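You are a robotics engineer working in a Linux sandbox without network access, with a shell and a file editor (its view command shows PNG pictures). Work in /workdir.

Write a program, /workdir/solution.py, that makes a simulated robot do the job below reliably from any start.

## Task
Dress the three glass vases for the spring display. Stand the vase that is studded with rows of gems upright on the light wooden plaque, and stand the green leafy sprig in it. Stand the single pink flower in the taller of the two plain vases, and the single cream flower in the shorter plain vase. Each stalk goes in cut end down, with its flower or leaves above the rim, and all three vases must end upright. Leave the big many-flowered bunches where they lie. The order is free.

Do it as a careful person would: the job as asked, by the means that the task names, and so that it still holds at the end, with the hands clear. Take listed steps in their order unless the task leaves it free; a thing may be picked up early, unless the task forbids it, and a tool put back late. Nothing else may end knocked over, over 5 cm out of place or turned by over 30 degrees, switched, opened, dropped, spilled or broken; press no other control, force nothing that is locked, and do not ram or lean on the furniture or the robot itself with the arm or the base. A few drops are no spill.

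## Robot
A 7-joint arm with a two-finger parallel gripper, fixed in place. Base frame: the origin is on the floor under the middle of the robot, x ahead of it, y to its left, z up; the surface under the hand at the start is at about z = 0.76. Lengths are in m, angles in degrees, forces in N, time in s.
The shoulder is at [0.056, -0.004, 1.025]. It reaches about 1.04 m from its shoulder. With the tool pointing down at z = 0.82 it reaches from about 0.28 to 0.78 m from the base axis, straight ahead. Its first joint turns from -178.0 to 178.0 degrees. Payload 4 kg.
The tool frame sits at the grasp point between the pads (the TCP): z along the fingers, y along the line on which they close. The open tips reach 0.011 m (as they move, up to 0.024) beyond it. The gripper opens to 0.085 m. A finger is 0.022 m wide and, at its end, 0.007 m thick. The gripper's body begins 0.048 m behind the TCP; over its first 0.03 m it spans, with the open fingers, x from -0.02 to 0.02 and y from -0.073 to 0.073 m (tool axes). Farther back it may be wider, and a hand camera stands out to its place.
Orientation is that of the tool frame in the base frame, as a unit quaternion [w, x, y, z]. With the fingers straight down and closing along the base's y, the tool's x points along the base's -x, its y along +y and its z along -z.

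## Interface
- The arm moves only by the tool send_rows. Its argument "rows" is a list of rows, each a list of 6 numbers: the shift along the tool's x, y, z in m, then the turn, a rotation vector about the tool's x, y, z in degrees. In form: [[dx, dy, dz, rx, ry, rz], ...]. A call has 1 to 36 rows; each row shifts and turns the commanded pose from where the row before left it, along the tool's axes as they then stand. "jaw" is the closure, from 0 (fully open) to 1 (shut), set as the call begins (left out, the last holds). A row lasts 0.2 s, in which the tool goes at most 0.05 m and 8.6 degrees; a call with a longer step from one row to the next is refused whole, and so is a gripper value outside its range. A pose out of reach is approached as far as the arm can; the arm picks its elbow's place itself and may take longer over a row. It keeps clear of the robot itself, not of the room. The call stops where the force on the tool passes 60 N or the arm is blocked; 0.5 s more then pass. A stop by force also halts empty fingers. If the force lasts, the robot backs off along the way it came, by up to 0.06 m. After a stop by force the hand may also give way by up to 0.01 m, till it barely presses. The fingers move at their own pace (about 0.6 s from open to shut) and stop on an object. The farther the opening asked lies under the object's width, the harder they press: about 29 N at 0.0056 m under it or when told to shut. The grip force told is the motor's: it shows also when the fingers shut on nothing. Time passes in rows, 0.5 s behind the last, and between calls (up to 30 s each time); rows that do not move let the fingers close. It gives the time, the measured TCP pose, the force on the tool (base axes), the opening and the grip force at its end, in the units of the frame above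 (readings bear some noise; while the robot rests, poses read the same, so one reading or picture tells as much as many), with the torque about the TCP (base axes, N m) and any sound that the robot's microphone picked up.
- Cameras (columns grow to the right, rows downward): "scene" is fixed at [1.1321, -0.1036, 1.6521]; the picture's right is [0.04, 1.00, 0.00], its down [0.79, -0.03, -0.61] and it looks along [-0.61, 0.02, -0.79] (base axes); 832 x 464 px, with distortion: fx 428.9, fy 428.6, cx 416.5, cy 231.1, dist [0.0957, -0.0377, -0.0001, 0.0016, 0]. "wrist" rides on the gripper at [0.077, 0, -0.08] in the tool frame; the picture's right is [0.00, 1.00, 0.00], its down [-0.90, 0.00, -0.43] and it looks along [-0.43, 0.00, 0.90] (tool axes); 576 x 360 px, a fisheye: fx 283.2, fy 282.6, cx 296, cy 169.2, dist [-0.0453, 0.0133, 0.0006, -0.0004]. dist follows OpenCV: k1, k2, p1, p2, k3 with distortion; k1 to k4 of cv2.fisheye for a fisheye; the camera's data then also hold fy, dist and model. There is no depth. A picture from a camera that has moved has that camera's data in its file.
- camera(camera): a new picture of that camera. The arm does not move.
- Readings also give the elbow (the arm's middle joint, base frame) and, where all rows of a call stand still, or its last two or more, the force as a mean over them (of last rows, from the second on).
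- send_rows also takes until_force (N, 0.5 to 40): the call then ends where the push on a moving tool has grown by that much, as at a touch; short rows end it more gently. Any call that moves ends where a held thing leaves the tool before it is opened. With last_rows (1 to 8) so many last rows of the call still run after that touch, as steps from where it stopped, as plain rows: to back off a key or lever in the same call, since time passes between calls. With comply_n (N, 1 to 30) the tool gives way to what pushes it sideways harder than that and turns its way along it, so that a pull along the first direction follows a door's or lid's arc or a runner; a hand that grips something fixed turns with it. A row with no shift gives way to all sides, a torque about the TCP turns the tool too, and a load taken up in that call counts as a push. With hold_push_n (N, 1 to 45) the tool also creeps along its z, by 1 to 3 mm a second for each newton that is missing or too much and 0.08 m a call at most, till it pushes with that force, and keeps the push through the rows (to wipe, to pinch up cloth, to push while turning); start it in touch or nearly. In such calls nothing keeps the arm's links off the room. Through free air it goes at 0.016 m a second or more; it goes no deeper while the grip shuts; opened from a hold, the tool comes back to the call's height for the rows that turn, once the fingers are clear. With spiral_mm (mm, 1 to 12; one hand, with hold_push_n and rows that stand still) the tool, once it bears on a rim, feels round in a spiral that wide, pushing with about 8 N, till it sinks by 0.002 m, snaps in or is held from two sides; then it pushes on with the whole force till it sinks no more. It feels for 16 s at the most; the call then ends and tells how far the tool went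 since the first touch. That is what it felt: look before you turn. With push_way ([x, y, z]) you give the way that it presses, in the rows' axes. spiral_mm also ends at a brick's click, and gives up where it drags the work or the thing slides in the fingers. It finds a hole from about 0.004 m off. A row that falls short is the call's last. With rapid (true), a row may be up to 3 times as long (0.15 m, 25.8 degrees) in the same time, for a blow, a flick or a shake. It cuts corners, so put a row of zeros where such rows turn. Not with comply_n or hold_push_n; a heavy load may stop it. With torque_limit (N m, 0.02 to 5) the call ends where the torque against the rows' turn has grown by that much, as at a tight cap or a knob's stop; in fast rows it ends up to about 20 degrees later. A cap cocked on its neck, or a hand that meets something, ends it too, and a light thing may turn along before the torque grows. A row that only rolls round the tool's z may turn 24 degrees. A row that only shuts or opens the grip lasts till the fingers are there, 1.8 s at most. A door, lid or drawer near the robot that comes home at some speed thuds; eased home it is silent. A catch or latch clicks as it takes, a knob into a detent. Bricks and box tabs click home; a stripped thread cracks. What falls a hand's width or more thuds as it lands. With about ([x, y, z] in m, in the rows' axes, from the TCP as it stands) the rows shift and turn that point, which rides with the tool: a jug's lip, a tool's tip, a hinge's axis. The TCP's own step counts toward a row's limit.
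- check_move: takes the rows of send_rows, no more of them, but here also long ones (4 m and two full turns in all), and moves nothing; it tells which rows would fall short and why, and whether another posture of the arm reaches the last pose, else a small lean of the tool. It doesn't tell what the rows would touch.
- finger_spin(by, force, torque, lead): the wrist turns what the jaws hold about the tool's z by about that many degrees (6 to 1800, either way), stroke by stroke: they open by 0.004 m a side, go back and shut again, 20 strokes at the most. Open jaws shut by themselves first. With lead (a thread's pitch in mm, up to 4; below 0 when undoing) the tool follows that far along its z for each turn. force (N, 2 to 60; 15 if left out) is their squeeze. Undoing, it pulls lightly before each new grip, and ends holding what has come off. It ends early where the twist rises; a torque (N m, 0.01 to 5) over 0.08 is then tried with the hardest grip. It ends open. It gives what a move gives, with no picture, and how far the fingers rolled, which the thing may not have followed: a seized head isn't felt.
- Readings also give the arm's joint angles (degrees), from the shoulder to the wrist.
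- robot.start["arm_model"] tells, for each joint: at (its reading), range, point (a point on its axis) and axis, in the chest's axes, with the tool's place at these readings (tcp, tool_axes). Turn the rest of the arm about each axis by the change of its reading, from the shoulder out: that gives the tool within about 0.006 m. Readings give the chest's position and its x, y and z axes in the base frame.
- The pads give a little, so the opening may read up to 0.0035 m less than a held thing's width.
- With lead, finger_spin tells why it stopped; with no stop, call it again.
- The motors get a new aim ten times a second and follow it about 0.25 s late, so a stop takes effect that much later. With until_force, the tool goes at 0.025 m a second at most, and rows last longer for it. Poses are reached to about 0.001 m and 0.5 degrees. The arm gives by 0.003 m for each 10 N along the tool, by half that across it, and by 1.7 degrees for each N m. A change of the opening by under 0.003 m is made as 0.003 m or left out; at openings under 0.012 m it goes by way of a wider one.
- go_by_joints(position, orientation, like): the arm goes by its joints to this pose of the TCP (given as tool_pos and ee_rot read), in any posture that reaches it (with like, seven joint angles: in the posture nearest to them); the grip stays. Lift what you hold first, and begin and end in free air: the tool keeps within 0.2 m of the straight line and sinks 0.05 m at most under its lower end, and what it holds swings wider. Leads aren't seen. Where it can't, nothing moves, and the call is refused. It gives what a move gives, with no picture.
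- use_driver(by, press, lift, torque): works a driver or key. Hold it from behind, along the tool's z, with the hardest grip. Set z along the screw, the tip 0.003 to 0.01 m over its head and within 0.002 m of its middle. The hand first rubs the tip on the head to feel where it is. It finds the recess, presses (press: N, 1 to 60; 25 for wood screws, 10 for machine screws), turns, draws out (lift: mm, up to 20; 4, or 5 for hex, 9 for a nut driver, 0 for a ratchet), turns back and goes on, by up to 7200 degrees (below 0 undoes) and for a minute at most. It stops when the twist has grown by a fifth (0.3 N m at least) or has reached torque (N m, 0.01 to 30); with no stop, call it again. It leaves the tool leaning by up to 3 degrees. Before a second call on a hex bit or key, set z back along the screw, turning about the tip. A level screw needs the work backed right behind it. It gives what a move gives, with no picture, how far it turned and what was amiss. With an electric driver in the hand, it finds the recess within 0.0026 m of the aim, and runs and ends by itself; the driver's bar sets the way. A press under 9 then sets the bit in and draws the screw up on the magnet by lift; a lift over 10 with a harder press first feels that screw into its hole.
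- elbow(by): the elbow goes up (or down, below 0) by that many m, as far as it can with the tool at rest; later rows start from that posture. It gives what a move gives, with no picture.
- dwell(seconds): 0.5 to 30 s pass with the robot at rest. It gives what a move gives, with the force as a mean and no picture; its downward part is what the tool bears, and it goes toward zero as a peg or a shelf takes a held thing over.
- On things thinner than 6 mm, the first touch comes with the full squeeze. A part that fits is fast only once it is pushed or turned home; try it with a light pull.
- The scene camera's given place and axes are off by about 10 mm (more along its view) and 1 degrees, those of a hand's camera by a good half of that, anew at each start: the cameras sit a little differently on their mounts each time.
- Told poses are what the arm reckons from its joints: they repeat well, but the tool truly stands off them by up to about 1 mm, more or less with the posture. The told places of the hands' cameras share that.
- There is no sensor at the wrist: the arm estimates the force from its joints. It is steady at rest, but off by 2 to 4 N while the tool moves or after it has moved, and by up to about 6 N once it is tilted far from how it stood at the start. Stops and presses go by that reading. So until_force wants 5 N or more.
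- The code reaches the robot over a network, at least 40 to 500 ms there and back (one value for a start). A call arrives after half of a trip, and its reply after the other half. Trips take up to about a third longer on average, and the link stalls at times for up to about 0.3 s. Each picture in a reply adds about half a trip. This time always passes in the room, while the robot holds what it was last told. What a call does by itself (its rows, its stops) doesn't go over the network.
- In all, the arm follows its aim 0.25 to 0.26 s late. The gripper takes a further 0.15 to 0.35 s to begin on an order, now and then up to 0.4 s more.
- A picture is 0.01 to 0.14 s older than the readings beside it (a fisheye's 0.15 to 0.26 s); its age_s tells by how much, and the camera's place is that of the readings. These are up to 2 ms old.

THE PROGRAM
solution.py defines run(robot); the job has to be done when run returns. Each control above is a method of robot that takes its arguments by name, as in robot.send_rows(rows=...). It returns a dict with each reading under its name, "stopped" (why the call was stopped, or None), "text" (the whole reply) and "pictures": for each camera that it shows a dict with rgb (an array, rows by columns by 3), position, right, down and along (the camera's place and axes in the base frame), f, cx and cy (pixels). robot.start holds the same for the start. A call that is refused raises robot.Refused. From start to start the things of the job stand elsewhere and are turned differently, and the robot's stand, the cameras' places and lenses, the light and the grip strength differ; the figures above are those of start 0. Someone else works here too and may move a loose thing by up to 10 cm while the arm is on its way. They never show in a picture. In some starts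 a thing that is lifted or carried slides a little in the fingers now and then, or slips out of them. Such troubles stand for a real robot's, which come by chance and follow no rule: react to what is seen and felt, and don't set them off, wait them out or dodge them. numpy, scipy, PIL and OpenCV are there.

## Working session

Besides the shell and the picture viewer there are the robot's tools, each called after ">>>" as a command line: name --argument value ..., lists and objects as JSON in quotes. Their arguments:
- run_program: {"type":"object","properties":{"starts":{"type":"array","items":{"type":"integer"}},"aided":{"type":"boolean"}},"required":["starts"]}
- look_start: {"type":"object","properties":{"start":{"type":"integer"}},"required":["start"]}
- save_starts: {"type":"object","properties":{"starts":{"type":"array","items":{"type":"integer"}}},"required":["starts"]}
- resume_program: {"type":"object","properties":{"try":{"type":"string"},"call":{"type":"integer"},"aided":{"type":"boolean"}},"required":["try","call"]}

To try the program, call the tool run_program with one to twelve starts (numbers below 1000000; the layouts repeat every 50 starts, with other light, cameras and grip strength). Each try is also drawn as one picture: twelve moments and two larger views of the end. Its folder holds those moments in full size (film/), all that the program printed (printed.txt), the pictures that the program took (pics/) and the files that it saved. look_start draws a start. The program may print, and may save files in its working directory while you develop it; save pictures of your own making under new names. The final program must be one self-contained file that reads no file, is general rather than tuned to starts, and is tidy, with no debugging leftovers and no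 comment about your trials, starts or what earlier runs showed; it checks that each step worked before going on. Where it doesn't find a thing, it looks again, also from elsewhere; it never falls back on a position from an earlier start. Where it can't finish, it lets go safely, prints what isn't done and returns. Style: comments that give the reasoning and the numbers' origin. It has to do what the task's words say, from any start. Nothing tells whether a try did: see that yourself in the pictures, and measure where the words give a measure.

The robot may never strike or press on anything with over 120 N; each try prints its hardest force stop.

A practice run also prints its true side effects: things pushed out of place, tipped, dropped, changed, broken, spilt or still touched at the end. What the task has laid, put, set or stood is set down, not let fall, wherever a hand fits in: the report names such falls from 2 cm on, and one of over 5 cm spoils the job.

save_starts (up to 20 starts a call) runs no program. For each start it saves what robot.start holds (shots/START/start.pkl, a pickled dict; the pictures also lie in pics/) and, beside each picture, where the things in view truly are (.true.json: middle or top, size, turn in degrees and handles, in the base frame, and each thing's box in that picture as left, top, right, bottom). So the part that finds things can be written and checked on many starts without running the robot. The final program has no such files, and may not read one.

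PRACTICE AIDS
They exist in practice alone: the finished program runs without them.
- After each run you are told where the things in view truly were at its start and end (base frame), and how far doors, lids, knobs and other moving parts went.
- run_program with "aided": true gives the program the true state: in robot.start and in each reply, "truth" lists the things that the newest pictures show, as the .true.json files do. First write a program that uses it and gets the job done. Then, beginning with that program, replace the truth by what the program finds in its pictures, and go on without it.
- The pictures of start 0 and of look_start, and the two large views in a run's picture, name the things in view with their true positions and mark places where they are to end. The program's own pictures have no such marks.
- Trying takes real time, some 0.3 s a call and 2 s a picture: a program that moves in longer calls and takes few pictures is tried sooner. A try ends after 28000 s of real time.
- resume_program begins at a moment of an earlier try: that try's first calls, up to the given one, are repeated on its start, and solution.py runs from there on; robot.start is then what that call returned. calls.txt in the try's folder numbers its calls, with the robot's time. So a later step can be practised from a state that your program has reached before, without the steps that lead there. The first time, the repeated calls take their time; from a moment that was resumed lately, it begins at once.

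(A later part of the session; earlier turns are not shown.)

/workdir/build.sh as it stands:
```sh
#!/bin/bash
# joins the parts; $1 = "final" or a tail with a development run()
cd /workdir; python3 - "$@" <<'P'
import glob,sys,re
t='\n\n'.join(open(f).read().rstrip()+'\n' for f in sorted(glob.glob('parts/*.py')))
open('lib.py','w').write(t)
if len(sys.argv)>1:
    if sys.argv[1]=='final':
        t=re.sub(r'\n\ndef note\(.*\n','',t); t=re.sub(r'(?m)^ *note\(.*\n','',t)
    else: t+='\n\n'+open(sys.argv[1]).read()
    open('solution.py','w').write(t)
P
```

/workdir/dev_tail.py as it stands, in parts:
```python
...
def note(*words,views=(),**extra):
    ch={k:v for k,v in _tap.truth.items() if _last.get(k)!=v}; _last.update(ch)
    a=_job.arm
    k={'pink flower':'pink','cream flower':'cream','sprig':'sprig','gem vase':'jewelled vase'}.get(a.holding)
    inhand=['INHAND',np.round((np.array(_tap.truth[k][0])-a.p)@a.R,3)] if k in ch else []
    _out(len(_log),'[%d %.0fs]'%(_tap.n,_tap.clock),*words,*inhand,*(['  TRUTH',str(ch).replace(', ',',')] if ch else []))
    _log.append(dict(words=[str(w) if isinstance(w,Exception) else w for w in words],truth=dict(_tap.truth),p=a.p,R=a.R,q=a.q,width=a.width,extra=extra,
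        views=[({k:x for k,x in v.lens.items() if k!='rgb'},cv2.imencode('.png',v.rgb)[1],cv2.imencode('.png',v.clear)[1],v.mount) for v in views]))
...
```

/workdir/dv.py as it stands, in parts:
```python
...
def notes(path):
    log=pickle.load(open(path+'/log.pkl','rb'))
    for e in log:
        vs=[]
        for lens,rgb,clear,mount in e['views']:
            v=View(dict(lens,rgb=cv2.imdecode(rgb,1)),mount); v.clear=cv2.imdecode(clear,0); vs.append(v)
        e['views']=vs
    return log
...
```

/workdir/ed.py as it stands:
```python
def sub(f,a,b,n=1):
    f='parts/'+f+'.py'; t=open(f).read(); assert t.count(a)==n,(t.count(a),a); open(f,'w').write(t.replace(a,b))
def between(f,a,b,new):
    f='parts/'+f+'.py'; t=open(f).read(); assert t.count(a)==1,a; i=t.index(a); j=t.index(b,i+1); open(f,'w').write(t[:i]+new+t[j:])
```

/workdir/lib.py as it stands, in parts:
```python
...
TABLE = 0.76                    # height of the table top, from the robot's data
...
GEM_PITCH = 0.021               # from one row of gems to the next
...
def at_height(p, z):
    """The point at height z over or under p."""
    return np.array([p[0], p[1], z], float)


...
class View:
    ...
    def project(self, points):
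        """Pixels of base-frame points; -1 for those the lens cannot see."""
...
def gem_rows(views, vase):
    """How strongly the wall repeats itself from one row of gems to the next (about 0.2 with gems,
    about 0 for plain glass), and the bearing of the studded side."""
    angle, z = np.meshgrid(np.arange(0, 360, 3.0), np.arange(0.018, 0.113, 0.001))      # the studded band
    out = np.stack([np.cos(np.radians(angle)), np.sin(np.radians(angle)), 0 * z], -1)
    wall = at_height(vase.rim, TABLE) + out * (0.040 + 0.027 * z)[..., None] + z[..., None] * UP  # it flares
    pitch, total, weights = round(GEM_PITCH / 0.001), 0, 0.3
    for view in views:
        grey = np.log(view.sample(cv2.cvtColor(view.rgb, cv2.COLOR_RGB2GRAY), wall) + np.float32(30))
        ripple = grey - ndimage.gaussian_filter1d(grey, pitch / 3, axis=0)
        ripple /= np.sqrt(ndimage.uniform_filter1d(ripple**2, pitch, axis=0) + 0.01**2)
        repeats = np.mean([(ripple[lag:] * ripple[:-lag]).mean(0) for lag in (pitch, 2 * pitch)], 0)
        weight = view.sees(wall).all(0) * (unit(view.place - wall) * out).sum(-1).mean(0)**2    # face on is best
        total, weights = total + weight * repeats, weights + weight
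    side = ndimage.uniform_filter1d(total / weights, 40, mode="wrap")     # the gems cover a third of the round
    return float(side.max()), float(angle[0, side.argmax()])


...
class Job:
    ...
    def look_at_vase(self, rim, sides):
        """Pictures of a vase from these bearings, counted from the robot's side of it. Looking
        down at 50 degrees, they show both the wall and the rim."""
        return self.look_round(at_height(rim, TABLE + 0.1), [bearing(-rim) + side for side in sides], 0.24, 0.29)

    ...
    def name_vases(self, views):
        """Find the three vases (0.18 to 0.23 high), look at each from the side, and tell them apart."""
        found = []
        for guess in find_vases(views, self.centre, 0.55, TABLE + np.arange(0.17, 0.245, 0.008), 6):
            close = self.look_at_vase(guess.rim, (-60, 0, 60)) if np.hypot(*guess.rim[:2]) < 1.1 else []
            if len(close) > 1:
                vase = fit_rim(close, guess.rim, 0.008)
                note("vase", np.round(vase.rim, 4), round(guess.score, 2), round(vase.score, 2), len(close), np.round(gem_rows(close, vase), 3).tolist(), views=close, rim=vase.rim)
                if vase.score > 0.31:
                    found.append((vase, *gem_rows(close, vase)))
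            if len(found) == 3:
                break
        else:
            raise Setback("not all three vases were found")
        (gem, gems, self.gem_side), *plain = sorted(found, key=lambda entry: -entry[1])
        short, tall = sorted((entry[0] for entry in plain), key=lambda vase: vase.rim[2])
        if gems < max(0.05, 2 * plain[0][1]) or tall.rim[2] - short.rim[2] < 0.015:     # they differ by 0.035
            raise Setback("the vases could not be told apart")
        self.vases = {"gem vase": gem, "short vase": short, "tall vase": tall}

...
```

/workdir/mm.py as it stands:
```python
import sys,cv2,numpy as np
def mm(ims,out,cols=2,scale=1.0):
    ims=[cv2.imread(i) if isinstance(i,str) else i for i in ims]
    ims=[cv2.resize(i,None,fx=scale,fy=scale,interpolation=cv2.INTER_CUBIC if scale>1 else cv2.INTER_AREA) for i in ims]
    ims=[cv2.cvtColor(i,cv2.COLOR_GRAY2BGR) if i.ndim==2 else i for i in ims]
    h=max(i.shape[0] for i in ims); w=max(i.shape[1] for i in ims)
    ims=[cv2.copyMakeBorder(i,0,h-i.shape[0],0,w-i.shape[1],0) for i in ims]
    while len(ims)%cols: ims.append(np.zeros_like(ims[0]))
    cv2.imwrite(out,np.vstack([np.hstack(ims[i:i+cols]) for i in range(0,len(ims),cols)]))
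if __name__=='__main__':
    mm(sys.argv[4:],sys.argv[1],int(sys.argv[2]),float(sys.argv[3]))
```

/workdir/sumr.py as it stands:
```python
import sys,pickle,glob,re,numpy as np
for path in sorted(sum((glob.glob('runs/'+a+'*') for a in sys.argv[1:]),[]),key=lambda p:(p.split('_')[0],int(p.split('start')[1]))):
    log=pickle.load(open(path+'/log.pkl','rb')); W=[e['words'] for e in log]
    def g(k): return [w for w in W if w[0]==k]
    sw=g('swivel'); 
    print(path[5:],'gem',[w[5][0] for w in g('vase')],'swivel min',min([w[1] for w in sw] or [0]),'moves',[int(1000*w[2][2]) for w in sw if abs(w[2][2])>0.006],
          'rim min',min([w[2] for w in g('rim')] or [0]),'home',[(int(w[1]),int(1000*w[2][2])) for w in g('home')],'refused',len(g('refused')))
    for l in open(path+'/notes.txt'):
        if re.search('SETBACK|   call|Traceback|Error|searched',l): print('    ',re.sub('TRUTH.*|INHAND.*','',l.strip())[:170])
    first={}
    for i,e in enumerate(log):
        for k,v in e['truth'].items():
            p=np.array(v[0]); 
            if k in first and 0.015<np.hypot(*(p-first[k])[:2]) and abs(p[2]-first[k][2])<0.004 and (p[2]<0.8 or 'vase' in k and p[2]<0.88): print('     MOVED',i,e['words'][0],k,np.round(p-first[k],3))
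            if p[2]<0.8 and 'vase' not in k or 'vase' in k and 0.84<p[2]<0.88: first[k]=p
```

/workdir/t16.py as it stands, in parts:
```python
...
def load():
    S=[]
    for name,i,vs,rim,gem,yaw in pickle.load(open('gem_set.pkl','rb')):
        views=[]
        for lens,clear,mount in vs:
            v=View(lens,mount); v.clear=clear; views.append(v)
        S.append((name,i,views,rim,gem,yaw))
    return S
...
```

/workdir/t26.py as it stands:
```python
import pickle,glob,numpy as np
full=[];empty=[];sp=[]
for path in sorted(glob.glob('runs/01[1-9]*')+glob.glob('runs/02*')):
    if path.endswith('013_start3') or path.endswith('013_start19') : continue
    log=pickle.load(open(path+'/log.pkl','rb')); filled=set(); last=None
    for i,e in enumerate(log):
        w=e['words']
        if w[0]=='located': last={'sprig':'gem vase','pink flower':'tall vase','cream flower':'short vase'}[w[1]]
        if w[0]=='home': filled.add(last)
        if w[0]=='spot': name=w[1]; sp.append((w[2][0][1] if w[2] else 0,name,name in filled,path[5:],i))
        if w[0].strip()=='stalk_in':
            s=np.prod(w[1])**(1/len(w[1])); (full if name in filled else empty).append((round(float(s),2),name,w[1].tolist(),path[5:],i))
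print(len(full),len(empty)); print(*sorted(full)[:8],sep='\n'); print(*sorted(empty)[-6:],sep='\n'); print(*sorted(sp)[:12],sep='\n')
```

>>> run_program --starts '[101,105,108,109,110,112,116,121,124,133,107,114]' --aided true

```text
start 101: the program ran to its end; ended at 547 s after 279 calls; force stops 0; side effects: none; picture: runs/017_start101/film.png
truly, at the start (base frame, m): jewelled vase middle [0.47, 0.02, 0.852], turned -105.0 degrees; wooden plaque middle [0.312, -0.18, 0.767], turned 56.0 degrees; magnolia stem middle [0.483, 0.193, 0.781], turned 88.0 degrees; short vase top [0.898, -0.062, 0.777], turned 78.0 degrees; magnolia stem middle [0.505, -0.453, 0.787], turned -163.0 degrees; tall vase top [0.833, -0.202, 0.777], turned -32.0 degrees; green sprig middle [0.3, -0.52, 0.781], turned -90.0 degrees; polishing cloth middle [0.628, 0.333, 0.761], its own corners [[0.521, 0.43, 0.761], [0.529, 0.232, 0.761], [0.728, 0.24, 0.761], [0.72, 0.437, 0.761]], 100% lying open
truly, at the end (base frame, m): jewelled vase middle [0.314, -0.178, 0.866], turned -105.0 degrees; wooden plaque middle [0.312, -0.18, 0.767], turned 56.0 degrees; magnolia stem middle [0.925, -0.069, 0.929], turned 33.0 degrees; short vase top [0.898, -0.062, 0.777], turned 78.0 degrees; magnolia stem middle [0.847, -0.207, 0.934], turned 145.0 degrees; tall vase top [0.833, -0.202, 0.777], turned -32.0 degrees; green sprig middle [0.351, -0.147, 0.94], turned -121.0 degrees
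truly, parts that move: tripod leg turns from 0 (shut) to 62 (open) degrees: -0 at the start, -0 to -0 on the way, -0 at the end; tripod leg turns from 0 (shut) to 62 (open) degrees: -0 at the start, -0 to -0 on the way, -0 at the end; tripod leg turns from 0 (shut) to 62 (open) degrees: -0 at the start, -0 to -0 on the way, -0 at the end; loaded glue stick slides from 0 (shut) to 95 (open) mm: 0 at the start, 0 to 0 on the way, 0 at the end; tripod leg turns from 0 (shut) to 62 (open) degrees: -0 at the start, -0 to -0 on the way, -0 at the end; glue gun trigger turns from 0 (shut) to 20 (open) degrees: -0 at the start, -0 to -0 on the way, -0 at the end; wire stand turns from 0 (shut) to 100 (open) degrees: -0 at the start, -0 to -0 on the way, -0 at the end; outlet switch turns from -12 (shut) to 12 (open) degrees: 12 at the start, 12 to 12 on the way, 12 at the end
Done: all three vases are dressed.

start 105: the program ran to its end; ended at 492 s after 274 calls; force stops 0; side effects: none; picture: runs/017_start105/film.png
truly, at the start (base frame, m): jewelled vase middle [0.357, 0.005, 0.852], turned -121.0 degrees; wooden plaque middle [0.404, -0.2, 0.767], turned 48.0 degrees; magnolia stem middle [0.433, 0.243, 0.781], turned 88.0 degrees; short vase top [0.918, -0.039, 0.777], turned -173.0 degrees; magnolia stem middle [0.455, -0.403, 0.787], turned -163.0 degrees; green sprig middle [0.25, -0.47, 0.781], turned -90.0 degrees; gem vase top [0.354, 0.004, 0.776], turned -121.0 degrees; table tripod middle [0.564, -0.216, 0.827], turned 8.0 degrees; tripod leg middle [0.521, -0.159, 0.786], turned to -0.0 degrees (shut 0.0, open 62.0); tripod leg middle [0.636, -0.206, 0.786], turned to -0.0 degrees (shut 0.0, open 62.0); tripod leg middle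 [0.537, -0.282, 0.786], turned to -0.0 degrees (shut 0.0, open 62.0); tall vase middle [0.744, 0.056, 0.873], turned -128.0 degrees; poster board middle [0.836, -0.103, 0.76], turned -90.0 degrees; medium vase middle [0.918, -0.039, 0.856], turned -173.0 degrees
truly, at the end (base frame, m): jewelled vase middle [0.409, -0.201, 0.866], turned -123.0 degrees; wooden plaque middle [0.404, -0.2, 0.767], turned 48.0 degrees; magnolia stem middle [0.945, -0.031, 0.929], turned 67.0 degrees; short vase top [0.918, -0.039, 0.777], turned -173.0 degrees; magnolia stem middle [0.755, 0.066, 0.934], turned -149.0 degrees; tall vase top [0.744, 0.056, 0.777], turned -128.0 degrees; green sprig middle [0.453, -0.182, 0.94], turned -139.0 degrees; table tripod middle [0.564, -0.216, 0.827], turned 8.0 degrees; tripod leg middle [0.537, -0.282, 0.786], turned to -0.0 degrees (shut 0.0, open 62.0); tripod leg middle [0.521, -0.159, 0.786], turned to -0.0 degrees (shut 0.0, open 62.0)
truly, parts that move: tripod leg turns from 0 (shut) to 62 (open) degrees: -0 at the start, -0 to -0 on the way, -0 at the end; tripod leg turns from 0 (shut) to 62 (open) degrees: -0 at the start, -0 to -0 on the way, -0 at the end; tripod leg turns from 0 (shut) to 62 (open) degrees: -0 at the start, -0 to -0 on the way, -0 at the end; tripod leg turns from 0 (shut) to 62 (open) degrees: -0 at the start, -0 to -0 on the way, -0 at the end; loaded glue stick slides from 0 (shut) to 95 (open) mm: 0 at the start, 0 to 0 on the way, 0 at the end; glue gun trigger turns from 0 (shut) to 20 (open) degrees: -0 at the start, -0 to -0 on the way, -0 at the end; wire stand turns from 0 (shut) to 100 (open) degrees: -0 at the start, -0 to -0 on the way, -0 at the end; outlet switch turns from -12 (shut) to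 12 (open) degrees: 12 at the start, 12 to 12 on the way, 12 at the end
Done: all three vases are dressed.

start 108: the program ran to its end; ended at 515 s after 290 calls; force stops 0; side effects: none; picture: runs/017_start108/film.png
truly, at the start (base frame, m): jewelled vase middle [0.26, 0.332, 0.852], turned 45.0 degrees; wooden plaque middle [0.505, 0.2, 0.767], turned -118.0 degrees; magnolia stem middle [0.24, 0.513, 0.781], turned 133.0 degrees; magnolia stem middle [0.713, 0.073, 0.787], turned -118.0 degrees; tall vase top [0.788, 0.43, 0.777], turned 111.0 degrees; green sprig middle [0.798, -0.2, 0.781], turned -55.0 degrees; medium vase middle [0.482, 0.521, 0.856], turned -134.0 degrees; tripod leg middle [0.586, 0.292, 0.786], turned to -0.0 degrees (shut 0.0, open 62.0); polishing cloth middle [0.243, 0.715, 0.761], its own corners [[0.1, 0.708, 0.761], [0.245, 0.574, 0.761], [0.38, 0.719, 0.761], [0.235, 0.853, 0.761]], 100% lying open; table tripod middle [0.658, 0.282, 0.827], turned 53.0 degrees
truly, at the end (base frame, m): jewelled vase middle [0.499, 0.196, 0.866], turned 46.0 degrees; wooden plaque middle [0.505, 0.2, 0.767], turned -118.0 degrees; magnolia stem middle [0.472, 0.547, 0.929], turned 157.0 degrees; short vase top [0.482, 0.521, 0.777], turned -134.0 degrees; magnolia stem middle [0.789, 0.445, 0.934], turned -106.0 degrees; tall vase top [0.788, 0.43, 0.777], turned 111.0 degrees; green sprig middle [0.502, 0.233, 0.947], turned -134.0 degrees; table tripod middle [0.658, 0.282, 0.827], turned 53.0 degrees; tripod leg middle [0.586, 0.292, 0.786], turned to -0.0 degrees (shut 0.0, open 62.0); tripod leg middle [0.685, 0.216, 0.786], turned to -0.0 degrees (shut 0.0, open 62.0)
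truly, parts that move: tripod leg turns from 0 (shut) to 62 (open) degrees: -0 at the start, -0 to -0 on the way, -0 at the end; tripod leg turns from 0 (shut) to 62 (open) degrees: -0 at the start, -0 to -0 on the way, -0 at the end; tripod leg turns from 0 (shut) to 62 (open) degrees: -0 at the start, -0 to -0 on the way, -0 at the end; tripod leg turns from 0 (shut) to 62 (open) degrees: -0 at the start, -0 to -0 on the way, -0 at the end; loaded glue stick slides from 0 (shut) to 95 (open) mm: 0 at the start, 0 to 0 on the way, 0 at the end; wire stand turns from 0 (shut) to 100 (open) degrees: -0 at the start, -0 to -0 on the way, -0 at the end; glue gun trigger turns from 0 (shut) to 20 (open) degrees: -0 at the start, -0 to -0 on the way, -0 at the end
Setback: the sprig is no longer where it was.
Done: all three vases are dressed.

start 109: the program ran to its end; ended at 494 s after 271 calls; force stops 0; side effects: none; picture: runs/017_start109/film.png
truly, at the start (base frame, m): jewelled vase middle [0.334, 0.352, 0.852], turned 137.0 degrees; wooden plaque middle [0.394, 0.179, 0.767], turned -177.0 degrees; magnolia stem middle [0.205, 0.548, 0.781], turned 133.0 degrees; magnolia stem middle [0.678, 0.108, 0.787], turned -118.0 degrees; tall vase top [0.516, 0.496, 0.777], turned 16.0 degrees; green sprig middle [0.58, -0.085, 0.781], turned -45.0 degrees; tall vase middle [0.516, 0.496, 0.873], turned 16.0 degrees; polishing cloth middle [0.208, 0.75, 0.761], its own corners [[0.065, 0.743, 0.761], [0.21, 0.609, 0.761], [0.345, 0.755, 0.761], [0.2, 0.889, 0.761]], 100% lying open
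truly, at the end (base frame, m): jewelled vase middle [0.392, 0.176, 0.866], turned 137.0 degrees; wooden plaque middle [0.394, 0.179, 0.767], turned -177.0 degrees; magnolia stem middle [0.51, 0.709, 0.929], turned 99.0 degrees; short vase top [0.491, 0.689, 0.777], turned -22.0 degrees; magnolia stem middle [0.527, 0.506, 0.934], turned -150.0 degrees; tall vase top [0.516, 0.496, 0.777], turned 16.0 degrees; green sprig middle [0.387, 0.226, 0.942], turned -113.0 degrees
truly, parts that move: tripod leg turns from 0 (shut) to 62 (open) degrees: -0 at the start, -0 to -0 on the way, -0 at the end; tripod leg turns from 0 (shut) to 62 (open) degrees: -0 at the start, -0 to -0 on the way, -0 at the end; tripod leg turns from 0 (shut) to 62 (open) degrees: -0 at the start, -0 to -0 on the way, -0 at the end; tripod leg turns from 0 (shut) to 62 (open) degrees: -0 at the start, -0 to -0 on the way, -0 at the end; wire stand turns from 0 (shut) to 100 (open) degrees: -0 at the start, -0 to -0 on the way, -0 at the end; loaded glue stick slides from 0 (shut) to 95 (open) mm: 0 at the start, 0 to 0 on the way, 0 at the end; glue gun trigger turns from 0 (shut) to 20 (open) degrees: -0 at the start, -0 to -0 on the way, -0 at the end
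Done: all three vases are dressed.

start 110: the program ran to its end; ended at 588 s after 279 calls; force stops 0; side effects: none; picture: runs/017_start110/film.png
truly, at the start (base frame, m): jewelled vase middle [0.273, 0.276, 0.852], turned -131.0 degrees; wooden plaque middle [0.534, 0.211, 0.767], turned 6.0 degrees; magnolia stem middle [0.276, 0.549, 0.781], turned 133.0 degrees; short vase top [0.572, 0.698, 0.777], turned -91.0 degrees; magnolia stem middle [0.748, 0.108, 0.787], turned -118.0 degrees; tall vase top [0.639, 0.409, 0.777], turned -54.0 degrees; green sprig middle [0.651, -0.085, 0.781], turned -45.0 degrees; tripod leg middle [0.622, 0.327, 0.786], turned to -0.0 degrees (shut 0.0, open 62.0); tall vase middle [0.639, 0.409, 0.873], turned -54.0 degrees; tripod leg middle [0.721, 0.251, 0.786], turned to -0.0 degrees (shut 0.0, open 62.0)
truly, at the end (base frame, m): jewelled vase middle [0.538, 0.212, 0.866], turned -129.0 degrees; wooden plaque middle [0.534, 0.211, 0.767], turned 6.0 degrees; magnolia stem middle [0.588, 0.721, 0.929], turned 112.0 degrees; short vase top [0.572, 0.698, 0.777], turned -91.0 degrees; magnolia stem middle [0.653, 0.409, 0.934], turned -177.0 degrees; green sprig middle [0.576, 0.194, 0.943], turned 123.0 degrees
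truly, parts that move: tripod leg turns from 0 (shut) to 62 (open) degrees: -0 at the start, -0 to -0 on the way, -0 at the end; tripod leg turns from 0 (shut) to 62 (open) degrees: -0 at the start, -0 to -0 on the way, -0 at the end; tripod leg turns from 0 (shut) to 62 (open) degrees: -0 at the start, -0 to -0 on the way, -0 at the end; tripod leg turns from 0 (shut) to 62 (open) degrees: -0 at the start, -0 to -0 on the way, -0 at the end; loaded glue stick slides from 0 (shut) to 95 (open) mm: 0 at the start, 0 to 0 on the way, 0 at the end; wire stand turns from 0 (shut) to 100 (open) degrees: -0 at the start, -0 to -0 on the way, -0 at the end
Done: all three vases are dressed.

start 112: the program ran to its end; ended at 543 s after 268 calls; force stops 0; side effects: none; picture: runs/017_start112/film.png
truly, at the start (base frame, m): jewelled vase middle [0.211, 0.301, 0.852], turned 159.0 degrees; wooden plaque middle [0.521, 0.219, 0.767], turned 178.0 degrees; magnolia stem middle [0.205, 0.548, 0.781], turned 133.0 degrees; short vase top [0.715, 0.552, 0.777], turned -76.0 degrees; magnolia stem middle [0.677, 0.108, 0.787], turned -118.0 degrees; tall vase top [0.523, 0.663, 0.777], turned -75.0 degrees; green sprig middle [0.58, -0.085, 0.781], turned -45.0 degrees; tripod leg middle [0.551, 0.327, 0.786], turned to -0.0 degrees (shut 0.0, open 62.0); table tripod middle [0.622, 0.318, 0.827], turned 53.0 degrees; tripod leg middle [0.65, 0.251, 0.786], turned to -0.0 degrees (shut 0.0, open 62.0); tripod leg middle [0.666, 0.375, 0.786], turned to -0.0 degrees (shut 0.0, open 62.0)
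truly, at the end (base frame, m): jewelled vase middle [0.521, 0.221, 0.866], turned 154.0 degrees; wooden plaque middle [0.521, 0.219, 0.767], turned 178.0 degrees; magnolia stem middle [0.738, 0.569, 0.929], turned 80.0 degrees; short vase top [0.715, 0.552, 0.777], turned -76.0 degrees; magnolia stem middle [0.516, 0.677, 0.934], turned -77.0 degrees; green sprig middle [0.502, 0.266, 0.942], turned -96.0 degrees; table tripod middle [0.622, 0.318, 0.827], turned 53.0 degrees; tripod leg middle [0.65, 0.251, 0.786], turned to -0.0 degrees (shut 0.0, open 62.0); tripod leg middle [0.551, 0.327, 0.786], turned to -0.0 degrees (shut 0.0, open 62.0)
truly, parts that move: tripod leg turns from 0 (shut) to 62 (open) degrees: -0 at the start, -0 to -0 on the way, -0 at the end; tripod leg turns from 0 (shut) to 62 (open) degrees: -0 at the start, -0 to -0 on the way, -0 at the end; tripod leg turns from 0 (shut) to 62 (open) degrees: -0 at the start, -0 to -0 on the way, -0 at the end; tripod leg turns from 0 (shut) to 62 (open) degrees: -0 at the start, -0 to -0 on the way, -0 at the end; loaded glue stick slides from 0 (shut) to 95 (open) mm: 0 at the start, 0 to 0 on the way, 0 at the end; glue gun trigger turns from 0 (shut) to 20 (open) degrees: -0 at the start, -0 to -0 on the way, -0 at the end; wire stand turns from 0 (shut) to 100 (open) degrees: -0 at the start, -0 to -0 on the way, -0 at the end; tripod leg turns from 0 (shut) to 62 (open) degrees: -0 at the start, -0 to -0 on the way, -0 at the end
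Done: all three vases are dressed.

start 116: the program ran to its end; ended at 543 s after 274 calls; force stops 0; side effects: none; picture: runs/017_start116/film.png
truly, at the start (base frame, m): jewelled vase middle [0.45, 0.033, 0.852], turned -108.0 degrees; wooden plaque middle [0.447, -0.184, 0.767], turned -18.0 degrees; magnolia stem middle [0.433, 0.243, 0.781], turned 88.0 degrees; short vase top [0.781, -0.113, 0.777], turned 174.0 degrees; magnolia stem middle [0.455, -0.403, 0.787], turned -163.0 degrees; green sprig middle [0.25, -0.47, 0.781], turned -90.0 degrees; gem vase top [0.448, 0.032, 0.776], turned -108.0 degrees; tripod leg middle [0.537, -0.282, 0.786], turned to -0.0 degrees (shut 0.0, open 62.0); table tripod middle [0.564, -0.216, 0.827], turned 8.0 degrees; tripod leg middle [0.521, -0.159, 0.786], turned to -0.0 degrees (shut 0.0, open 62.0); tripod leg middle [0.636, -0.206, 0.786], turned to -0.0 degrees (shut 0.0, open 62.0)
truly, at the end (base frame, m): jewelled vase middle [0.447, -0.185, 0.866], turned -111.0 degrees; wooden plaque middle [0.447, -0.184, 0.767], turned -18.0 degrees; magnolia stem middle [0.791, -0.14, 0.928], turned -26.0 degrees; short vase top [0.781, -0.113, 0.777], turned 174.0 degrees; magnolia stem middle [0.911, -0.06, 0.934], turned 152.0 degrees; green sprig middle [0.453, -0.141, 0.943], turned -135.0 degrees; table tripod middle [0.564, -0.216, 0.827], turned 8.0 degrees; tripod leg middle [0.537, -0.282, 0.786], turned to -0.0 degrees (shut 0.0, open 62.0); tripod leg middle [0.521, -0.159, 0.786], turned to -0.0 degrees (shut 0.0, open 62.0)
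truly, parts that move: tripod leg turns from 0 (shut) to 62 (open) degrees: -0 at the start, -0 to -0 on the way, -0 at the end; tripod leg turns from 0 (shut) to 62 (open) degrees: -0 at the start, -0 to -0 on the way, -0 at the end; tripod leg turns from 0 (shut) to 62 (open) degrees: -0 at the start, -0 to -0 on the way, -0 at the end; tripod leg turns from 0 (shut) to 62 (open) degrees: -0 at the start, -0 to -0 on the way, -0 at the end; loaded glue stick slides from 0 (shut) to 95 (open) mm: 0 at the start, 0 to 0 on the way, 0 at the end; glue gun trigger turns from 0 (shut) to 20 (open) degrees: -0 at the start, -0 to -0 on the way, -0 at the end; wire stand turns from 0 (shut) to 100 (open) degrees: -0 at the start, -0 to -0 on the way, -0 at the end; outlet switch turns from -12 (shut) to 12 (open) degrees: 12 at the start, 12 to 12 on the way, 12 at the end
Done: all three vases are dressed.

start 121: the program ran to its end; ended at 517 s after 269 calls; force stops 0; side effects: none; picture: runs/017_start121/film.png
truly, at the start (base frame, m): jewelled vase middle [0.366, 0.257, 0.852], turned -63.0 degrees; wooden plaque middle [0.484, 0.142, 0.767], turned 10.0 degrees; magnolia stem middle [0.276, 0.548, 0.781], turned 133.0 degrees; short vase top [0.569, 0.714, 0.777], turned -109.0 degrees; magnolia stem middle [0.748, 0.108, 0.787], turned -118.0 degrees; green sprig middle [0.805, -0.186, 0.781], turned -69.0 degrees; gem vase top [0.365, 0.255, 0.776], turned -63.0 degrees; tripod leg middle [0.622, 0.327, 0.786], turned to -0.0 degrees (shut 0.0, open 62.0); tall vase middle [0.608, 0.537, 0.873], turned 155.0 degrees; table tripod middle [0.693, 0.317, 0.827], turned 53.0 degrees; tripod leg middle [0.721, 0.251, 0.786], turned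 to -0.0 degrees (shut 0.0, open 62.0); tripod leg middle [0.737, 0.374, 0.786], turned to -0.0 degrees (shut 0.0, open 62.0)
truly, at the end (base frame, m): jewelled vase middle [0.486, 0.143, 0.866], turned -64.0 degrees; wooden plaque middle [0.484, 0.142, 0.767], turned 10.0 degrees; magnolia stem middle [0.588, 0.735, 0.929], turned 94.0 degrees; short vase top [0.568, 0.714, 0.777], turned -109.0 degrees; magnolia stem middle [0.619, 0.548, 0.934], turned -149.0 degrees; tall vase top [0.608, 0.537, 0.777], turned 155.0 degrees; green sprig middle [0.516, 0.105, 0.942], turned 101.0 degrees
truly, parts that move: tripod leg turns from 0 (shut) to 62 (open) degrees: -0 at the start, -0 to -0 on the way, -0 at the end; tripod leg turns from 0 (shut) to 62 (open) degrees: -0 at the start, -0 to -0 on the way, -0 at the end; tripod leg turns from 0 (shut) to 62 (open) degrees: -0 at the start, -0 to -0 on the way, -0 at the end; tripod leg turns from 0 (shut) to 62 (open) degrees: -0 at the start, -0 to -0 on the way, -0 at the end; loaded glue stick slides from 0 (shut) to 95 (open) mm: 0 at the start, 0 to 0 on the way, 0 at the end; wire stand turns from 0 (shut) to 100 (open) degrees: -0 at the start, -0 to -0 on the way, -0 at the end; glue gun trigger turns from 0 (shut) to 20 (open) degrees: -0 at the start, -0 to -0 on the way, -0 at the end
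Done: all three vases are dressed.

start 124: the program ran to its end; ended at 601 s after 272 calls; force stops 0; side effects: none; picture: runs/017_start124/film.png
truly, at the start (base frame, m): jewelled vase middle [0.351, -0.048, 0.852], turned 134.0 degrees; wooden plaque middle [0.31, -0.241, 0.767], turned -175.0 degrees; magnolia stem middle [0.619, -0.064, 0.781], turned 43.0 degrees; short vase top [0.694, -0.546, 0.777], turned 2.0 degrees; magnolia stem middle [0.179, -0.536, 0.787], turned 152.0 degrees; tall vase top [0.538, -0.459, 0.777], turned 7.0 degrees; green sprig middle [-0.014, -0.438, 0.781], turned -135.0 degrees; polishing cloth middle [0.821, -0.067, 0.761], its own corners [[0.814, 0.077, 0.761], [0.68, -0.068, 0.761], [0.825, -0.203, 0.761], [0.959, -0.058, 0.761]], 100% lying open
truly, at the end (base frame, m): jewelled vase middle [0.312, -0.243, 0.866], turned 135.0 degrees; wooden plaque middle [0.31, -0.241, 0.767], turned -175.0 degrees; magnolia stem middle [0.697, -0.574, 0.928], turned -40.0 degrees; magnolia stem middle [0.537, -0.474, 0.934], turned 72.0 degrees; tall vase top [0.538, -0.459, 0.777], turned 7.0 degrees; green sprig middle [0.36, -0.223, 0.939], turned -168.0 degrees; table tripod middle [0.388, -0.481, 0.827], turned -37.0 degrees; tripod leg middle [0.397, -0.41, 0.786], turned to -0.0 degrees (shut 0.0, open 62.0); tripod leg middle [0.322, -0.508, 0.786], turned to -0.0 degrees (shut 0.0, open 62.0)
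truly, parts that move: tripod leg turns from 0 (shut) to 62 (open) degrees: -0 at the start, -0 to -0 on the way, -0 at the end; tripod leg turns from 0 (shut) to 62 (open) degrees: -0 at the start, -0 to -0 on the way, -0 at the end; tripod leg turns from 0 (shut) to 62 (open) degrees: -0 at the start, -0 to -0 on the way, -0 at the end; tripod leg turns from 0 (shut) to 62 (open) degrees: -0 at the start, -0 to -0 on the way, -0 at the end; loaded glue stick slides from 0 (shut) to 95 (open) mm: 0 at the start, 0 to 0 on the way, 0 at the end; wire stand turns from 0 (shut) to 100 (open) degrees: -0 at the start, -0 to -0 on the way, -0 at the end
Done: all three vases are dressed.

start 133: the program ran to its end; ended at 505 s after 276 calls; force stops 0; side effects: none; picture: runs/017_start133/film.png
truly, at the start (base frame, m): jewelled vase middle [0.304, 0.264, 0.852], turned -17.0 degrees; wooden plaque middle [0.369, 0.056, 0.767], turned -149.0 degrees; magnolia stem middle [0.483, 0.493, 0.781], turned 88.0 degrees; magnolia stem middle [0.505, -0.153, 0.787], turned -163.0 degrees; green sprig middle [0.3, -0.22, 0.781], turned -90.0 degrees; gem vase top [0.305, 0.262, 0.776], turned -17.0 degrees; table tripod middle [0.614, 0.034, 0.827], turned 8.0 degrees; tripod leg middle [0.571, 0.091, 0.786], turned to -0.0 degrees (shut 0.0, open 62.0); tripod leg middle [0.587, -0.032, 0.786], turned to -0.0 degrees (shut 0.0, open 62.0); medium vase middle [0.678, 0.148, 0.856], turned 154.0 degrees; tripod leg middle [0.686, 0.044, 0.786], turned to -0.0 degrees (shut 0.0, open 62.0)
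truly, at the end (base frame, m): jewelled vase middle [0.369, 0.057, 0.866], turned -14.0 degrees; wooden plaque middle [0.369, 0.056, 0.767], turned -149.0 degrees; magnolia stem middle [0.686, 0.175, 0.929], turned 126.0 degrees; short vase top [0.678, 0.148, 0.777], turned 154.0 degrees; magnolia stem middle [0.867, 0.187, 0.934], turned -131.0 degrees; tall vase top [0.859, 0.175, 0.777], turned -157.0 degrees; green sprig middle [0.372, 0.098, 0.944], turned -130.0 degrees; tripod leg middle [0.587, -0.032, 0.786], turned to -0.0 degrees (shut 0.0, open 62.0); table tripod middle [0.614, 0.034, 0.827], turned 8.0 degrees
truly, parts that move: tripod leg turns from 0 (shut) to 62 (open) degrees: -0 at the start, -0 to -0 on the way, -0 at the end; tripod leg turns from 0 (shut) to 62 (open) degrees: -0 at the start, -0 to -0 on the way, -0 at the end; tripod leg turns from 0 (shut) to 62 (open) degrees: -0 at the start, -0 to -0 on the way, -0 at the end; tripod leg turns from 0 (shut) to 62 (open) degrees: -0 at the start, -0 to -0 on the way, -0 at the end; loaded glue stick slides from 0 (shut) to 95 (open) mm: 0 at the start, 0 to 0 on the way, 0 at the end; wire stand turns from 0 (shut) to 100 (open) degrees: -0 at the start, -0 to -0 on the way, -0 at the end; glue gun trigger turns from 0 (shut) to 20 (open) degrees: -0 at the start, -0 to -0 on the way, -0 at the end; outlet switch turns from -12 (shut) to 12 (open) degrees: 12 at the start, 12 to 12 on the way, 12 at the end
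Done: all three vases are dressed.

start 107: the program ran to its end; ended at 536 s after 296 calls; force stops 0; side effects: none; picture: runs/017_start107/film.png
truly, at the start (base frame, m): jewelled vase middle [0.224, 0.257, 0.852], turned -43.0 degrees; wooden plaque middle [0.372, 0.338, 0.767], turned -87.0 degrees; magnolia stem middle [0.24, 0.513, 0.781], turned 133.0 degrees; short vase top [0.598, 0.576, 0.777], turned 57.0 degrees; magnolia stem middle [0.713, 0.073, 0.787], turned -118.0 degrees; tall vase top [0.497, 0.716, 0.777], turned -32.0 degrees; green sprig middle [0.615, -0.12, 0.781], turned -45.0 degrees; gem vase top [0.224, 0.254, 0.776], turned -43.0 degrees; tripod leg middle [0.586, 0.292, 0.786], turned to -0.0 degrees (shut 0.0, open 62.0); table tripod middle [0.658, 0.282, 0.827], turned 53.0 degrees; tripod leg middle [0.685, 0.216, 0.786], turned to -0.0 degrees (shut 0.0, open 62.0); tripod leg middle [0.701, 0.339, 0.786], turned to -0.0 degrees (shut 0.0, open 62.0); medium vase middle [0.598, 0.576, 0.856], turned 57.0 degrees
truly, at the end (base frame, m): jewelled vase middle [0.371, 0.34, 0.866], turned -39.0 degrees; wooden plaque middle [0.372, 0.338, 0.767], turned -87.0 degrees; magnolia stem middle [0.621, 0.593, 0.929], turned 78.0 degrees; short vase top [0.598, 0.576, 0.777], turned 57.0 degrees; magnolia stem middle [0.495, 0.732, 0.934], turned -106.0 degrees; tall vase top [0.497, 0.716, 0.777], turned -32.0 degrees; green sprig middle [0.361, 0.385, 0.94], turned -100.0 degrees; tripod leg middle [0.586, 0.292, 0.786], turned to -0.0 degrees (shut 0.0, open 62.0); table tripod middle [0.658, 0.282, 0.827], turned 53.0 degrees; tripod leg middle [0.685, 0.216, 0.786], turned to -0.0 degrees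 (shut 0.0, open 62.0)
truly, parts that move: tripod leg turns from 0 (shut) to 62 (open) degrees: -0 at the start, -0 to -0 on the way, -0 at the end; tripod leg turns from 0 (shut) to 62 (open) degrees: -0 at the start, -0 to -0 on the way, -0 at the end; tripod leg turns from 0 (shut) to 62 (open) degrees: -0 at the start, -0 to -0 on the way, -0 at the end; tripod leg turns from 0 (shut) to 62 (open) degrees: -0 at the start, -0 to -0 on the way, -0 at the end; loaded glue stick slides from 0 (shut) to 95 (open) mm: 0 at the start, 0 to 0 on the way, 0 at the end; wire stand turns from 0 (shut) to 100 (open) degrees: -0 at the start, -0 to -0 on the way, -0 at the end; outlet switch turns from -12 (shut) to 12 (open) degrees: 12 at the start, 12 to 12 on the way, 12 at the end; glue gun trigger turns from 0 (shut) to 20 (open) degrees: -0 at the start, -0 to -0 on the way, -0 at the end
Setback: the hand can't follow the cream flower down from this side.
Done: all three vases are dressed.

start 114: the program ran to its end; ended at 522 s after 279 calls; force stops 0; side effects: none; picture: runs/017_start114/film.png
truly, at the start (base frame, m): jewelled vase middle [0.389, 0.091, 0.852], turned -14.0 degrees; wooden plaque middle [0.42, -0.099, 0.767], turned 83.0 degrees; magnolia stem middle [0.483, 0.243, 0.781], turned 88.0 degrees; magnolia stem middle [0.505, -0.403, 0.787], turned -163.0 degrees; green sprig middle [0.3, -0.47, 0.781], turned -90.0 degrees; gem vase top [0.39, 0.089, 0.776], turned -14.0 degrees; medium vase middle [0.74, 0.139, 0.856], turned -46.0 degrees; polishing cloth middle [0.628, 0.383, 0.761], its own corners [[0.521, 0.48, 0.761], [0.529, 0.282, 0.761], [0.728, 0.29, 0.761], [0.72, 0.487, 0.761]], 100% lying open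; tripod leg middle [0.571, -0.159, 0.786], turned to -0.0 degrees (shut 0.0, open 62.0)
truly, at the end (base frame, m): jewelled vase middle [0.418, -0.098, 0.866], turned -17.0 degrees; wooden plaque middle [0.42, -0.099, 0.767], turned 83.0 degrees; magnolia stem middle [0.767, 0.13, 0.929], turned 41.0 degrees; short vase top [0.74, 0.139, 0.777], turned -46.0 degrees; magnolia stem middle [0.836, -0.151, 0.934], turned 163.0 degrees; tall vase top [0.821, -0.15, 0.777], turned 31.0 degrees; green sprig middle [0.45, -0.063, 0.942], turned -96.0 degrees; table tripod middle [0.614, -0.216, 0.827], turned 8.0 degrees; tripod leg middle [0.571, -0.159, 0.786], turned to -0.0 degrees (shut 0.0, open 62.0); tripod leg middle [0.587, -0.282, 0.786], turned to -0.0 degrees (shut 0.0, open 62.0)
truly, parts that move: tripod leg turns from 0 (shut) to 62 (open) degrees: -0 at the start, -0 to -0 on the way, -0 at the end; tripod leg turns from 0 (shut) to 62 (open) degrees: -0 at the start, -0 to -0 on the way, -0 at the end; tripod leg turns from 0 (shut) to 62 (open) degrees: -0 at the start, -0 to -0 on the way, -0 at the end; tripod leg turns from 0 (shut) to 62 (open) degrees: -0 at the start, -0 to -0 on the way, -0 at the end; loaded glue stick slides from 0 (shut) to 95 (open) mm: 0 at the start, 0 to 0 on the way, 0 at the end; glue gun trigger turns from 0 (shut) to 20 (open) degrees: -0 at the start, -0 to -0 on the way, -0 at the end; wire stand turns from 0 (shut) to 100 (open) degrees: -0 at the start, -0 to -0 on the way, -0 at the end
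Done: all three vases are dressed.
```

```bash
cd /workdir && python3 sumr.py 017 | cut -c1-170; python3 t26.py | sed -n '1,4p;14,19p'; python3 - <<'E'
import glob,pickle,numpy as np
# where the stems are released, relative to the floor, and their truth before/after release
d=[]
for p in sorted(glob.glob('/workdir/runs/01[67]*')):
    log=pickle.load(open(p+'/log.pkl','rb'))
    for i,e in enumerate(log):
        if e['words'][0]=='located': k={'pink flower':'pink','cream flower':'cream','sprig':'sprig'}[e['words'][1]]
        if e['words'][0]=='home': d.append((k,round(1000*(e['truth'][k][0][2]-log[-1]['truth'][k][0][2])),round(1000*e['words'][3])))
for k in ('pink','cream','sprig'): print(k,'sinks by mm',sorted(x[1] for x in d if x[0]==k),'short max',max(x[2] for x in d if x[0]==k))
E
```

```text
017_start101 gem [-0.007, 0.001, 0.152] swivel min 0.44 moves [-45] rim min 0.91 home [(0, 2), (0, 0), (0, 5)] refused 0
017_start105 gem [0.011, 0.011, 0.211] swivel min 0.46 moves [] rim min 0.85 home [(0, 4), (0, 2), (0, 0)] refused 0
017_start107 gem [0.01, -0.007, -0.009, 0.014, 0.342] swivel min 0.58 moves [] rim min 0.96 home [(0, -1), (0, 0), (0, -1)] refused 1
     41 [194 360s] SETBACK the hand can't follow the cream flower down from this side 
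017_start108 gem [0.002, 0.007, 0.268] swivel min 0.69 moves [-31] rim min 0.73 home [(0, 0), (0, 0), (0, -1)] refused 0
     50 [209 381s] SETBACK the sprig is no longer where it was   
     MOVED 49    shows sprig [0.068 0.065 0.   ]
017_start109 gem [0.009, 0.0, 0.273] swivel min 0.69 moves [] rim min 0.91 home [(0, 3), (0, 0), (0, 2)] refused 1
017_start110 gem [-0.0, 0.206, -0.003] swivel min 0.77 moves [] rim min 0.88 home [(0, 1), (0, 0), (0, 0)] refused 0
017_start112 gem [-0.01, 0.003, 0.262] swivel min 0.69 moves [-38, -12] rim min 0.91 home [(0, 4), (0, 0), (0, 2)] refused 0
017_start114 gem [0.023, 0.006, 0.328] swivel min 0.73 moves [-8, -16, -14, -7] rim min 0.96 home [(0, 2), (0, 3), (0, 3)] refused 2
017_start116 gem [0.02, 0.004, 0.062] swivel min 0.7 moves [] rim min 0.87 home [(0, 2), (0, 2), (0, 1)] refused 0
017_start121 gem [0.013, 0.01, 0.279] swivel min 0.72 moves [] rim min 0.86 home [(0, 0), (0, 0), (0, 3)] refused 0
017_start124 gem [-0.002, 0.267, 0.014] swivel min 0.58 moves [] rim min 0.72 home [(0, 1), (0, 0), (0, 3)] refused 0
017_start133 gem [0.003, -0.001, 0.311] swivel min 0.65 moves [] rim min 0.83 home [(0, 0), (0, 1), (0, 0)] refused 0
294 291
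(0.43, 'gem vase', [0.3, 0.62], '013_start26', 59)
(0.45, 'gem vase', [0.21, 0.97], '012_start15', 62)
(0.45, 'gem vase', [0.31, 0.64], '013_start26', 62)
(0.25, 'tall vase', [0.29, 0.21], '011_start7', 17)
(0.28, 'gem vase', [0.33, 0.23], '012_start17', 8)
(0.34, 'gem vase', True, '017_start112', 60)
(0.35, 'gem vase', True, '012_start2', 61)
(0.35, 'gem vase', True, '017_start114', 71)
(0.36, 'gem vase', True, '012_start15', 61)
pink sinks by mm [4, 4, 4, 4, 4, 5, 5, 6, 6, 6, 6, 6, 6, 6, 6, 6, 6, 6, 6, 6] short max 0
cream sinks by mm [7, 7, 7, 7, 7, 10, 10, 10, 10, 10, 10, 10, 10, 10, 10, 10, 10, 11, 11, 11] short max 0
sprig sinks by mm [14, 14, 14, 16, 17, 17, 18, 18, 18, 19, 19, 19, 19, 20, 21, 21, 21, 22, 22, 23] short max 1
```

```bash
cd /workdir && grep "\] vase \[" runs/017_start116/notes.txt | cut -c1-120; python3 -c "
from dv import *
log=notes('runs/017_start116'); i=[k for k,e in enumerate(log) if e['words'][0]=='vase'][-1]
ims=[]
for v in log[i]['views']:
    c=v.project(at_height(log[i]['extra']['rim'],TABLE+0.09)).astype(int); im=cv2.copyMakeBorder(v.rgb[:,:,::-1],100,100,100,100,0)
    ims.append(im[c[1]:c[1]+200,c[0]:c[0]+200].copy())
mm(ims,'v/a.png',3,2.0)"
```

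```text
1 [35 86s] vase [ 0.8984 -0.0554  0.9818] 0.61 0.74 3 [0.02, 330.0]
2 [43 101s] vase [ 0.7799 -0.1144  0.9473] 0.55 0.59 3 [0.004, 3.0]
3 [55 124s] vase [0.4484 0.0311 0.9427] 0.45 0.55 3 [0.062, 33.0]
```

View /workdir/v/a.png

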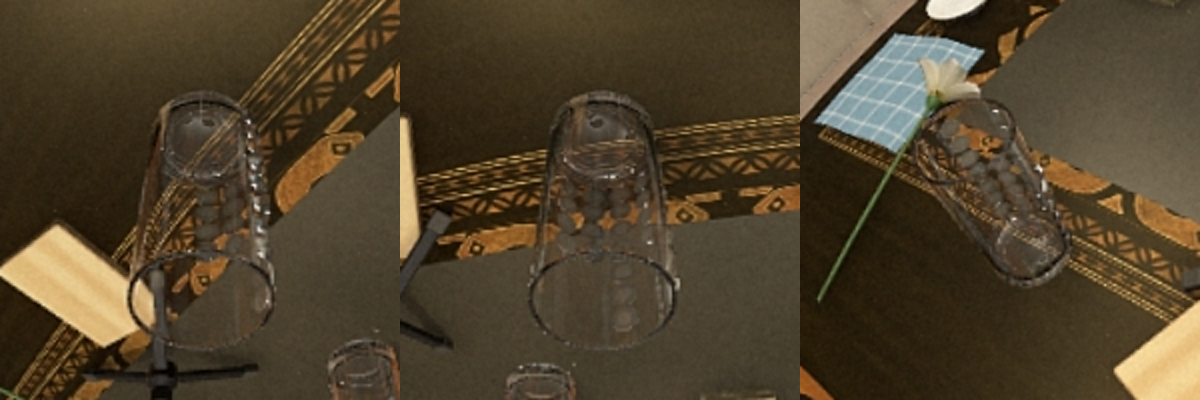

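```bash
cd /workdir && python3 - <<'E'
from ed import *
sub('30_vases',"round(GEM_PITCH / 0.001), 0, 0.3","round(GEM_PITCH / 0.001), np.zeros(angle.shape[1]), 0.3")
sub('60_job','''                    found.append((vase, *gem_rows(close, vase)))
''','''                    found.append((vase, gem_rows(close, vase)))
''')
sub('60_job','''        (gem, gems, self.gem_side), *plain = sorted(found, key=lambda entry: -entry[1])
        short, tall = sorted((entry[0] for entry in plain), key=lambda vase: vase.rim[2])
        if gems < max(0.05, 2 * plain[0][1]) or tall.rim[2] - short.rim[2] < 0.015:     # they differ by 0.035
''','''        if max(gems for _, (gems, _) in found) < 0.1:       # gems that face away show only dimly through the glass
            found = [(vase, max(rows, gem_rows(self.look_at_vase(vase.rim, (130, 180, 230)), vase)))
                     for vase, rows in found]
            note("far side", [rows for _, rows in found])
        (gem, (gems, self.gem_side)), *plain = sorted(found, key=lambda entry: entry[1], reverse=True)
        short, tall = sorted((vase for vase, _ in plain), key=lambda vase: vase.rim[2])
        if gems < max(0.05, 2 * plain[0][1][0]) or tall.rim[2] - short.rim[2] < 0.015:      # they differ by 0.035
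''')
E
./build.sh dev_tail.py; cat runs/01[1-7]*/notes.txt | grep "\] vase \[" | sed 's/TRUTH.*//' | awk '{gsub(/[\[,]/,"",$(NF-1)); if ($(NF-3)>0.31) print $(NF-1)}' | sort -n | awk '$1>0.025 && $1<0.16' | tr '\n' ' '; sed -n 36,44p runs/017_start107/notes.txt | cut -c1-130; grep -h swivel runs/017_start10[15]/notes.txt | cut -c1-100
```

```text
0.026 0.034 0.062 0.067 0.077 0.129 0.135 0.152 35 [184 345s] gripped 0.0045 0 [ 69.  55.   3.  66.  -3.  59. -16.] [0.0008 0.0006 0.0048] [ 0.99  0.01 -0.11]   TRUTH {'cream': (
36 [187 349s] carried [0.29 0.57 0.98] INHAND [-0.076 -0.002  0.014]   TRUTH {'cream': ([0.239,0.515,0.967],133.0,83)}
37 [190 356s] swivel 0.65 [0. 0. 0.] [ 21.  42. -11.  64. -76.  25.  51.] INHAND [-0.076 -0.003  0.013]   TRUTH {'cream': ([0.692,
38 [190 356s] rim [ 0.    -0.002  0.   ] 0.98 0.85 1.0 1.0
39 [193 360s] swivel 0.61 [0. 0. 0.] [ 18.  46. -16.  67. -86.  24.  65.] INHAND [-0.076 -0.002  0.013]   TRUTH {'cream': ([0.694,
40 [193 360s] rim [ 0.001 -0.002  0.   ] 0.98 0.85 1.0 1.0
41 [194 360s] SETBACK the hand can't follow the cream flower down from this side INHAND [-0.075 -0.003  0.013]   TRUTH {'cream': (
42 [198 369s] swivel 0.63 [0. 0. 0.] [  9.  36. -42.  88. -27. -21.   8.] INHAND [-0.076 -0.002  0.013]   TRUTH {'cream': ([0.665,
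43 [198 369s] rim [ 0.001 -0.002  0.   ] 0.96 0.85 1.0 1.0
21 [125 252s] swivel 0.62 [-0.     0.    -0.004] [ 23.  54.  16.  43.  66.  36. -47.] INHAND [-0.076
23 [128 256s] swivel 0.63 [0. 0. 0.] [ 26.  56.  23.  50.  73.  31. -61.] INHAND [-0.076 -0.002  0.0
35 [175 342s] swivel 0.44 [-0.002  0.    -0.045] [ -8.  30.  31.  86.  46. -22. -95.] INHAND [-0.074
37 [177 346s] swivel 0.65 [-0.     0.     0.002] [  3.  36.  43.  91.  15. -30. -74.] INHAND [-0.073
39 [180 350s] swivel 0.67 [-0.     0.     0.002] [  1.  40.  41.  94.  13. -35. -74.] INHAND [-0.073
52 [229 447s] swivel 0.8 [-0.     0.    -0.006] [-117.   27.  -45.  107.  -42.  108.  156.] INHAND [
54 [232 451s] swivel 0.77 [-0.     0.     0.001] [-120.   40.  -53.  111.  -35.   96.  155.] INHAND 
21 [125 228s] swivel 0.46 [0.    0.    0.002] [ 21.  43.  24.  63. -43.   4.  67.] INHAND [-0.08  -0
23 [128 233s] swivel 0.46 [-0.001  0.    -0.   ] [ 16.  45.  11.  68. -39.  -6.  68.] INHAND [-0.079
35 [175 320s] swivel 0.61 [0.001 0.    0.002] [-18.  16. -38. 109.  -0. -21.  49.] INHAND [-0.077 -0
37 [178 324s] swivel 0.56 [0. 0. 0.] [-13.  21. -35. 114.  -2. -30.  52.] INHAND [-0.077 -0.004  0.0
50 [226 408s] swivel 0.6 [0. 0. 0.] [-83.  50. -37.  72. -52.  92.  78.] INHAND [-0.021  0.018  0.00
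52 [229 412s] swivel 0.59 [0. 0. 0.] [-83.  54. -36.  76. -50.  90.  84.] INHAND [-0.022  0.017  0.0
```

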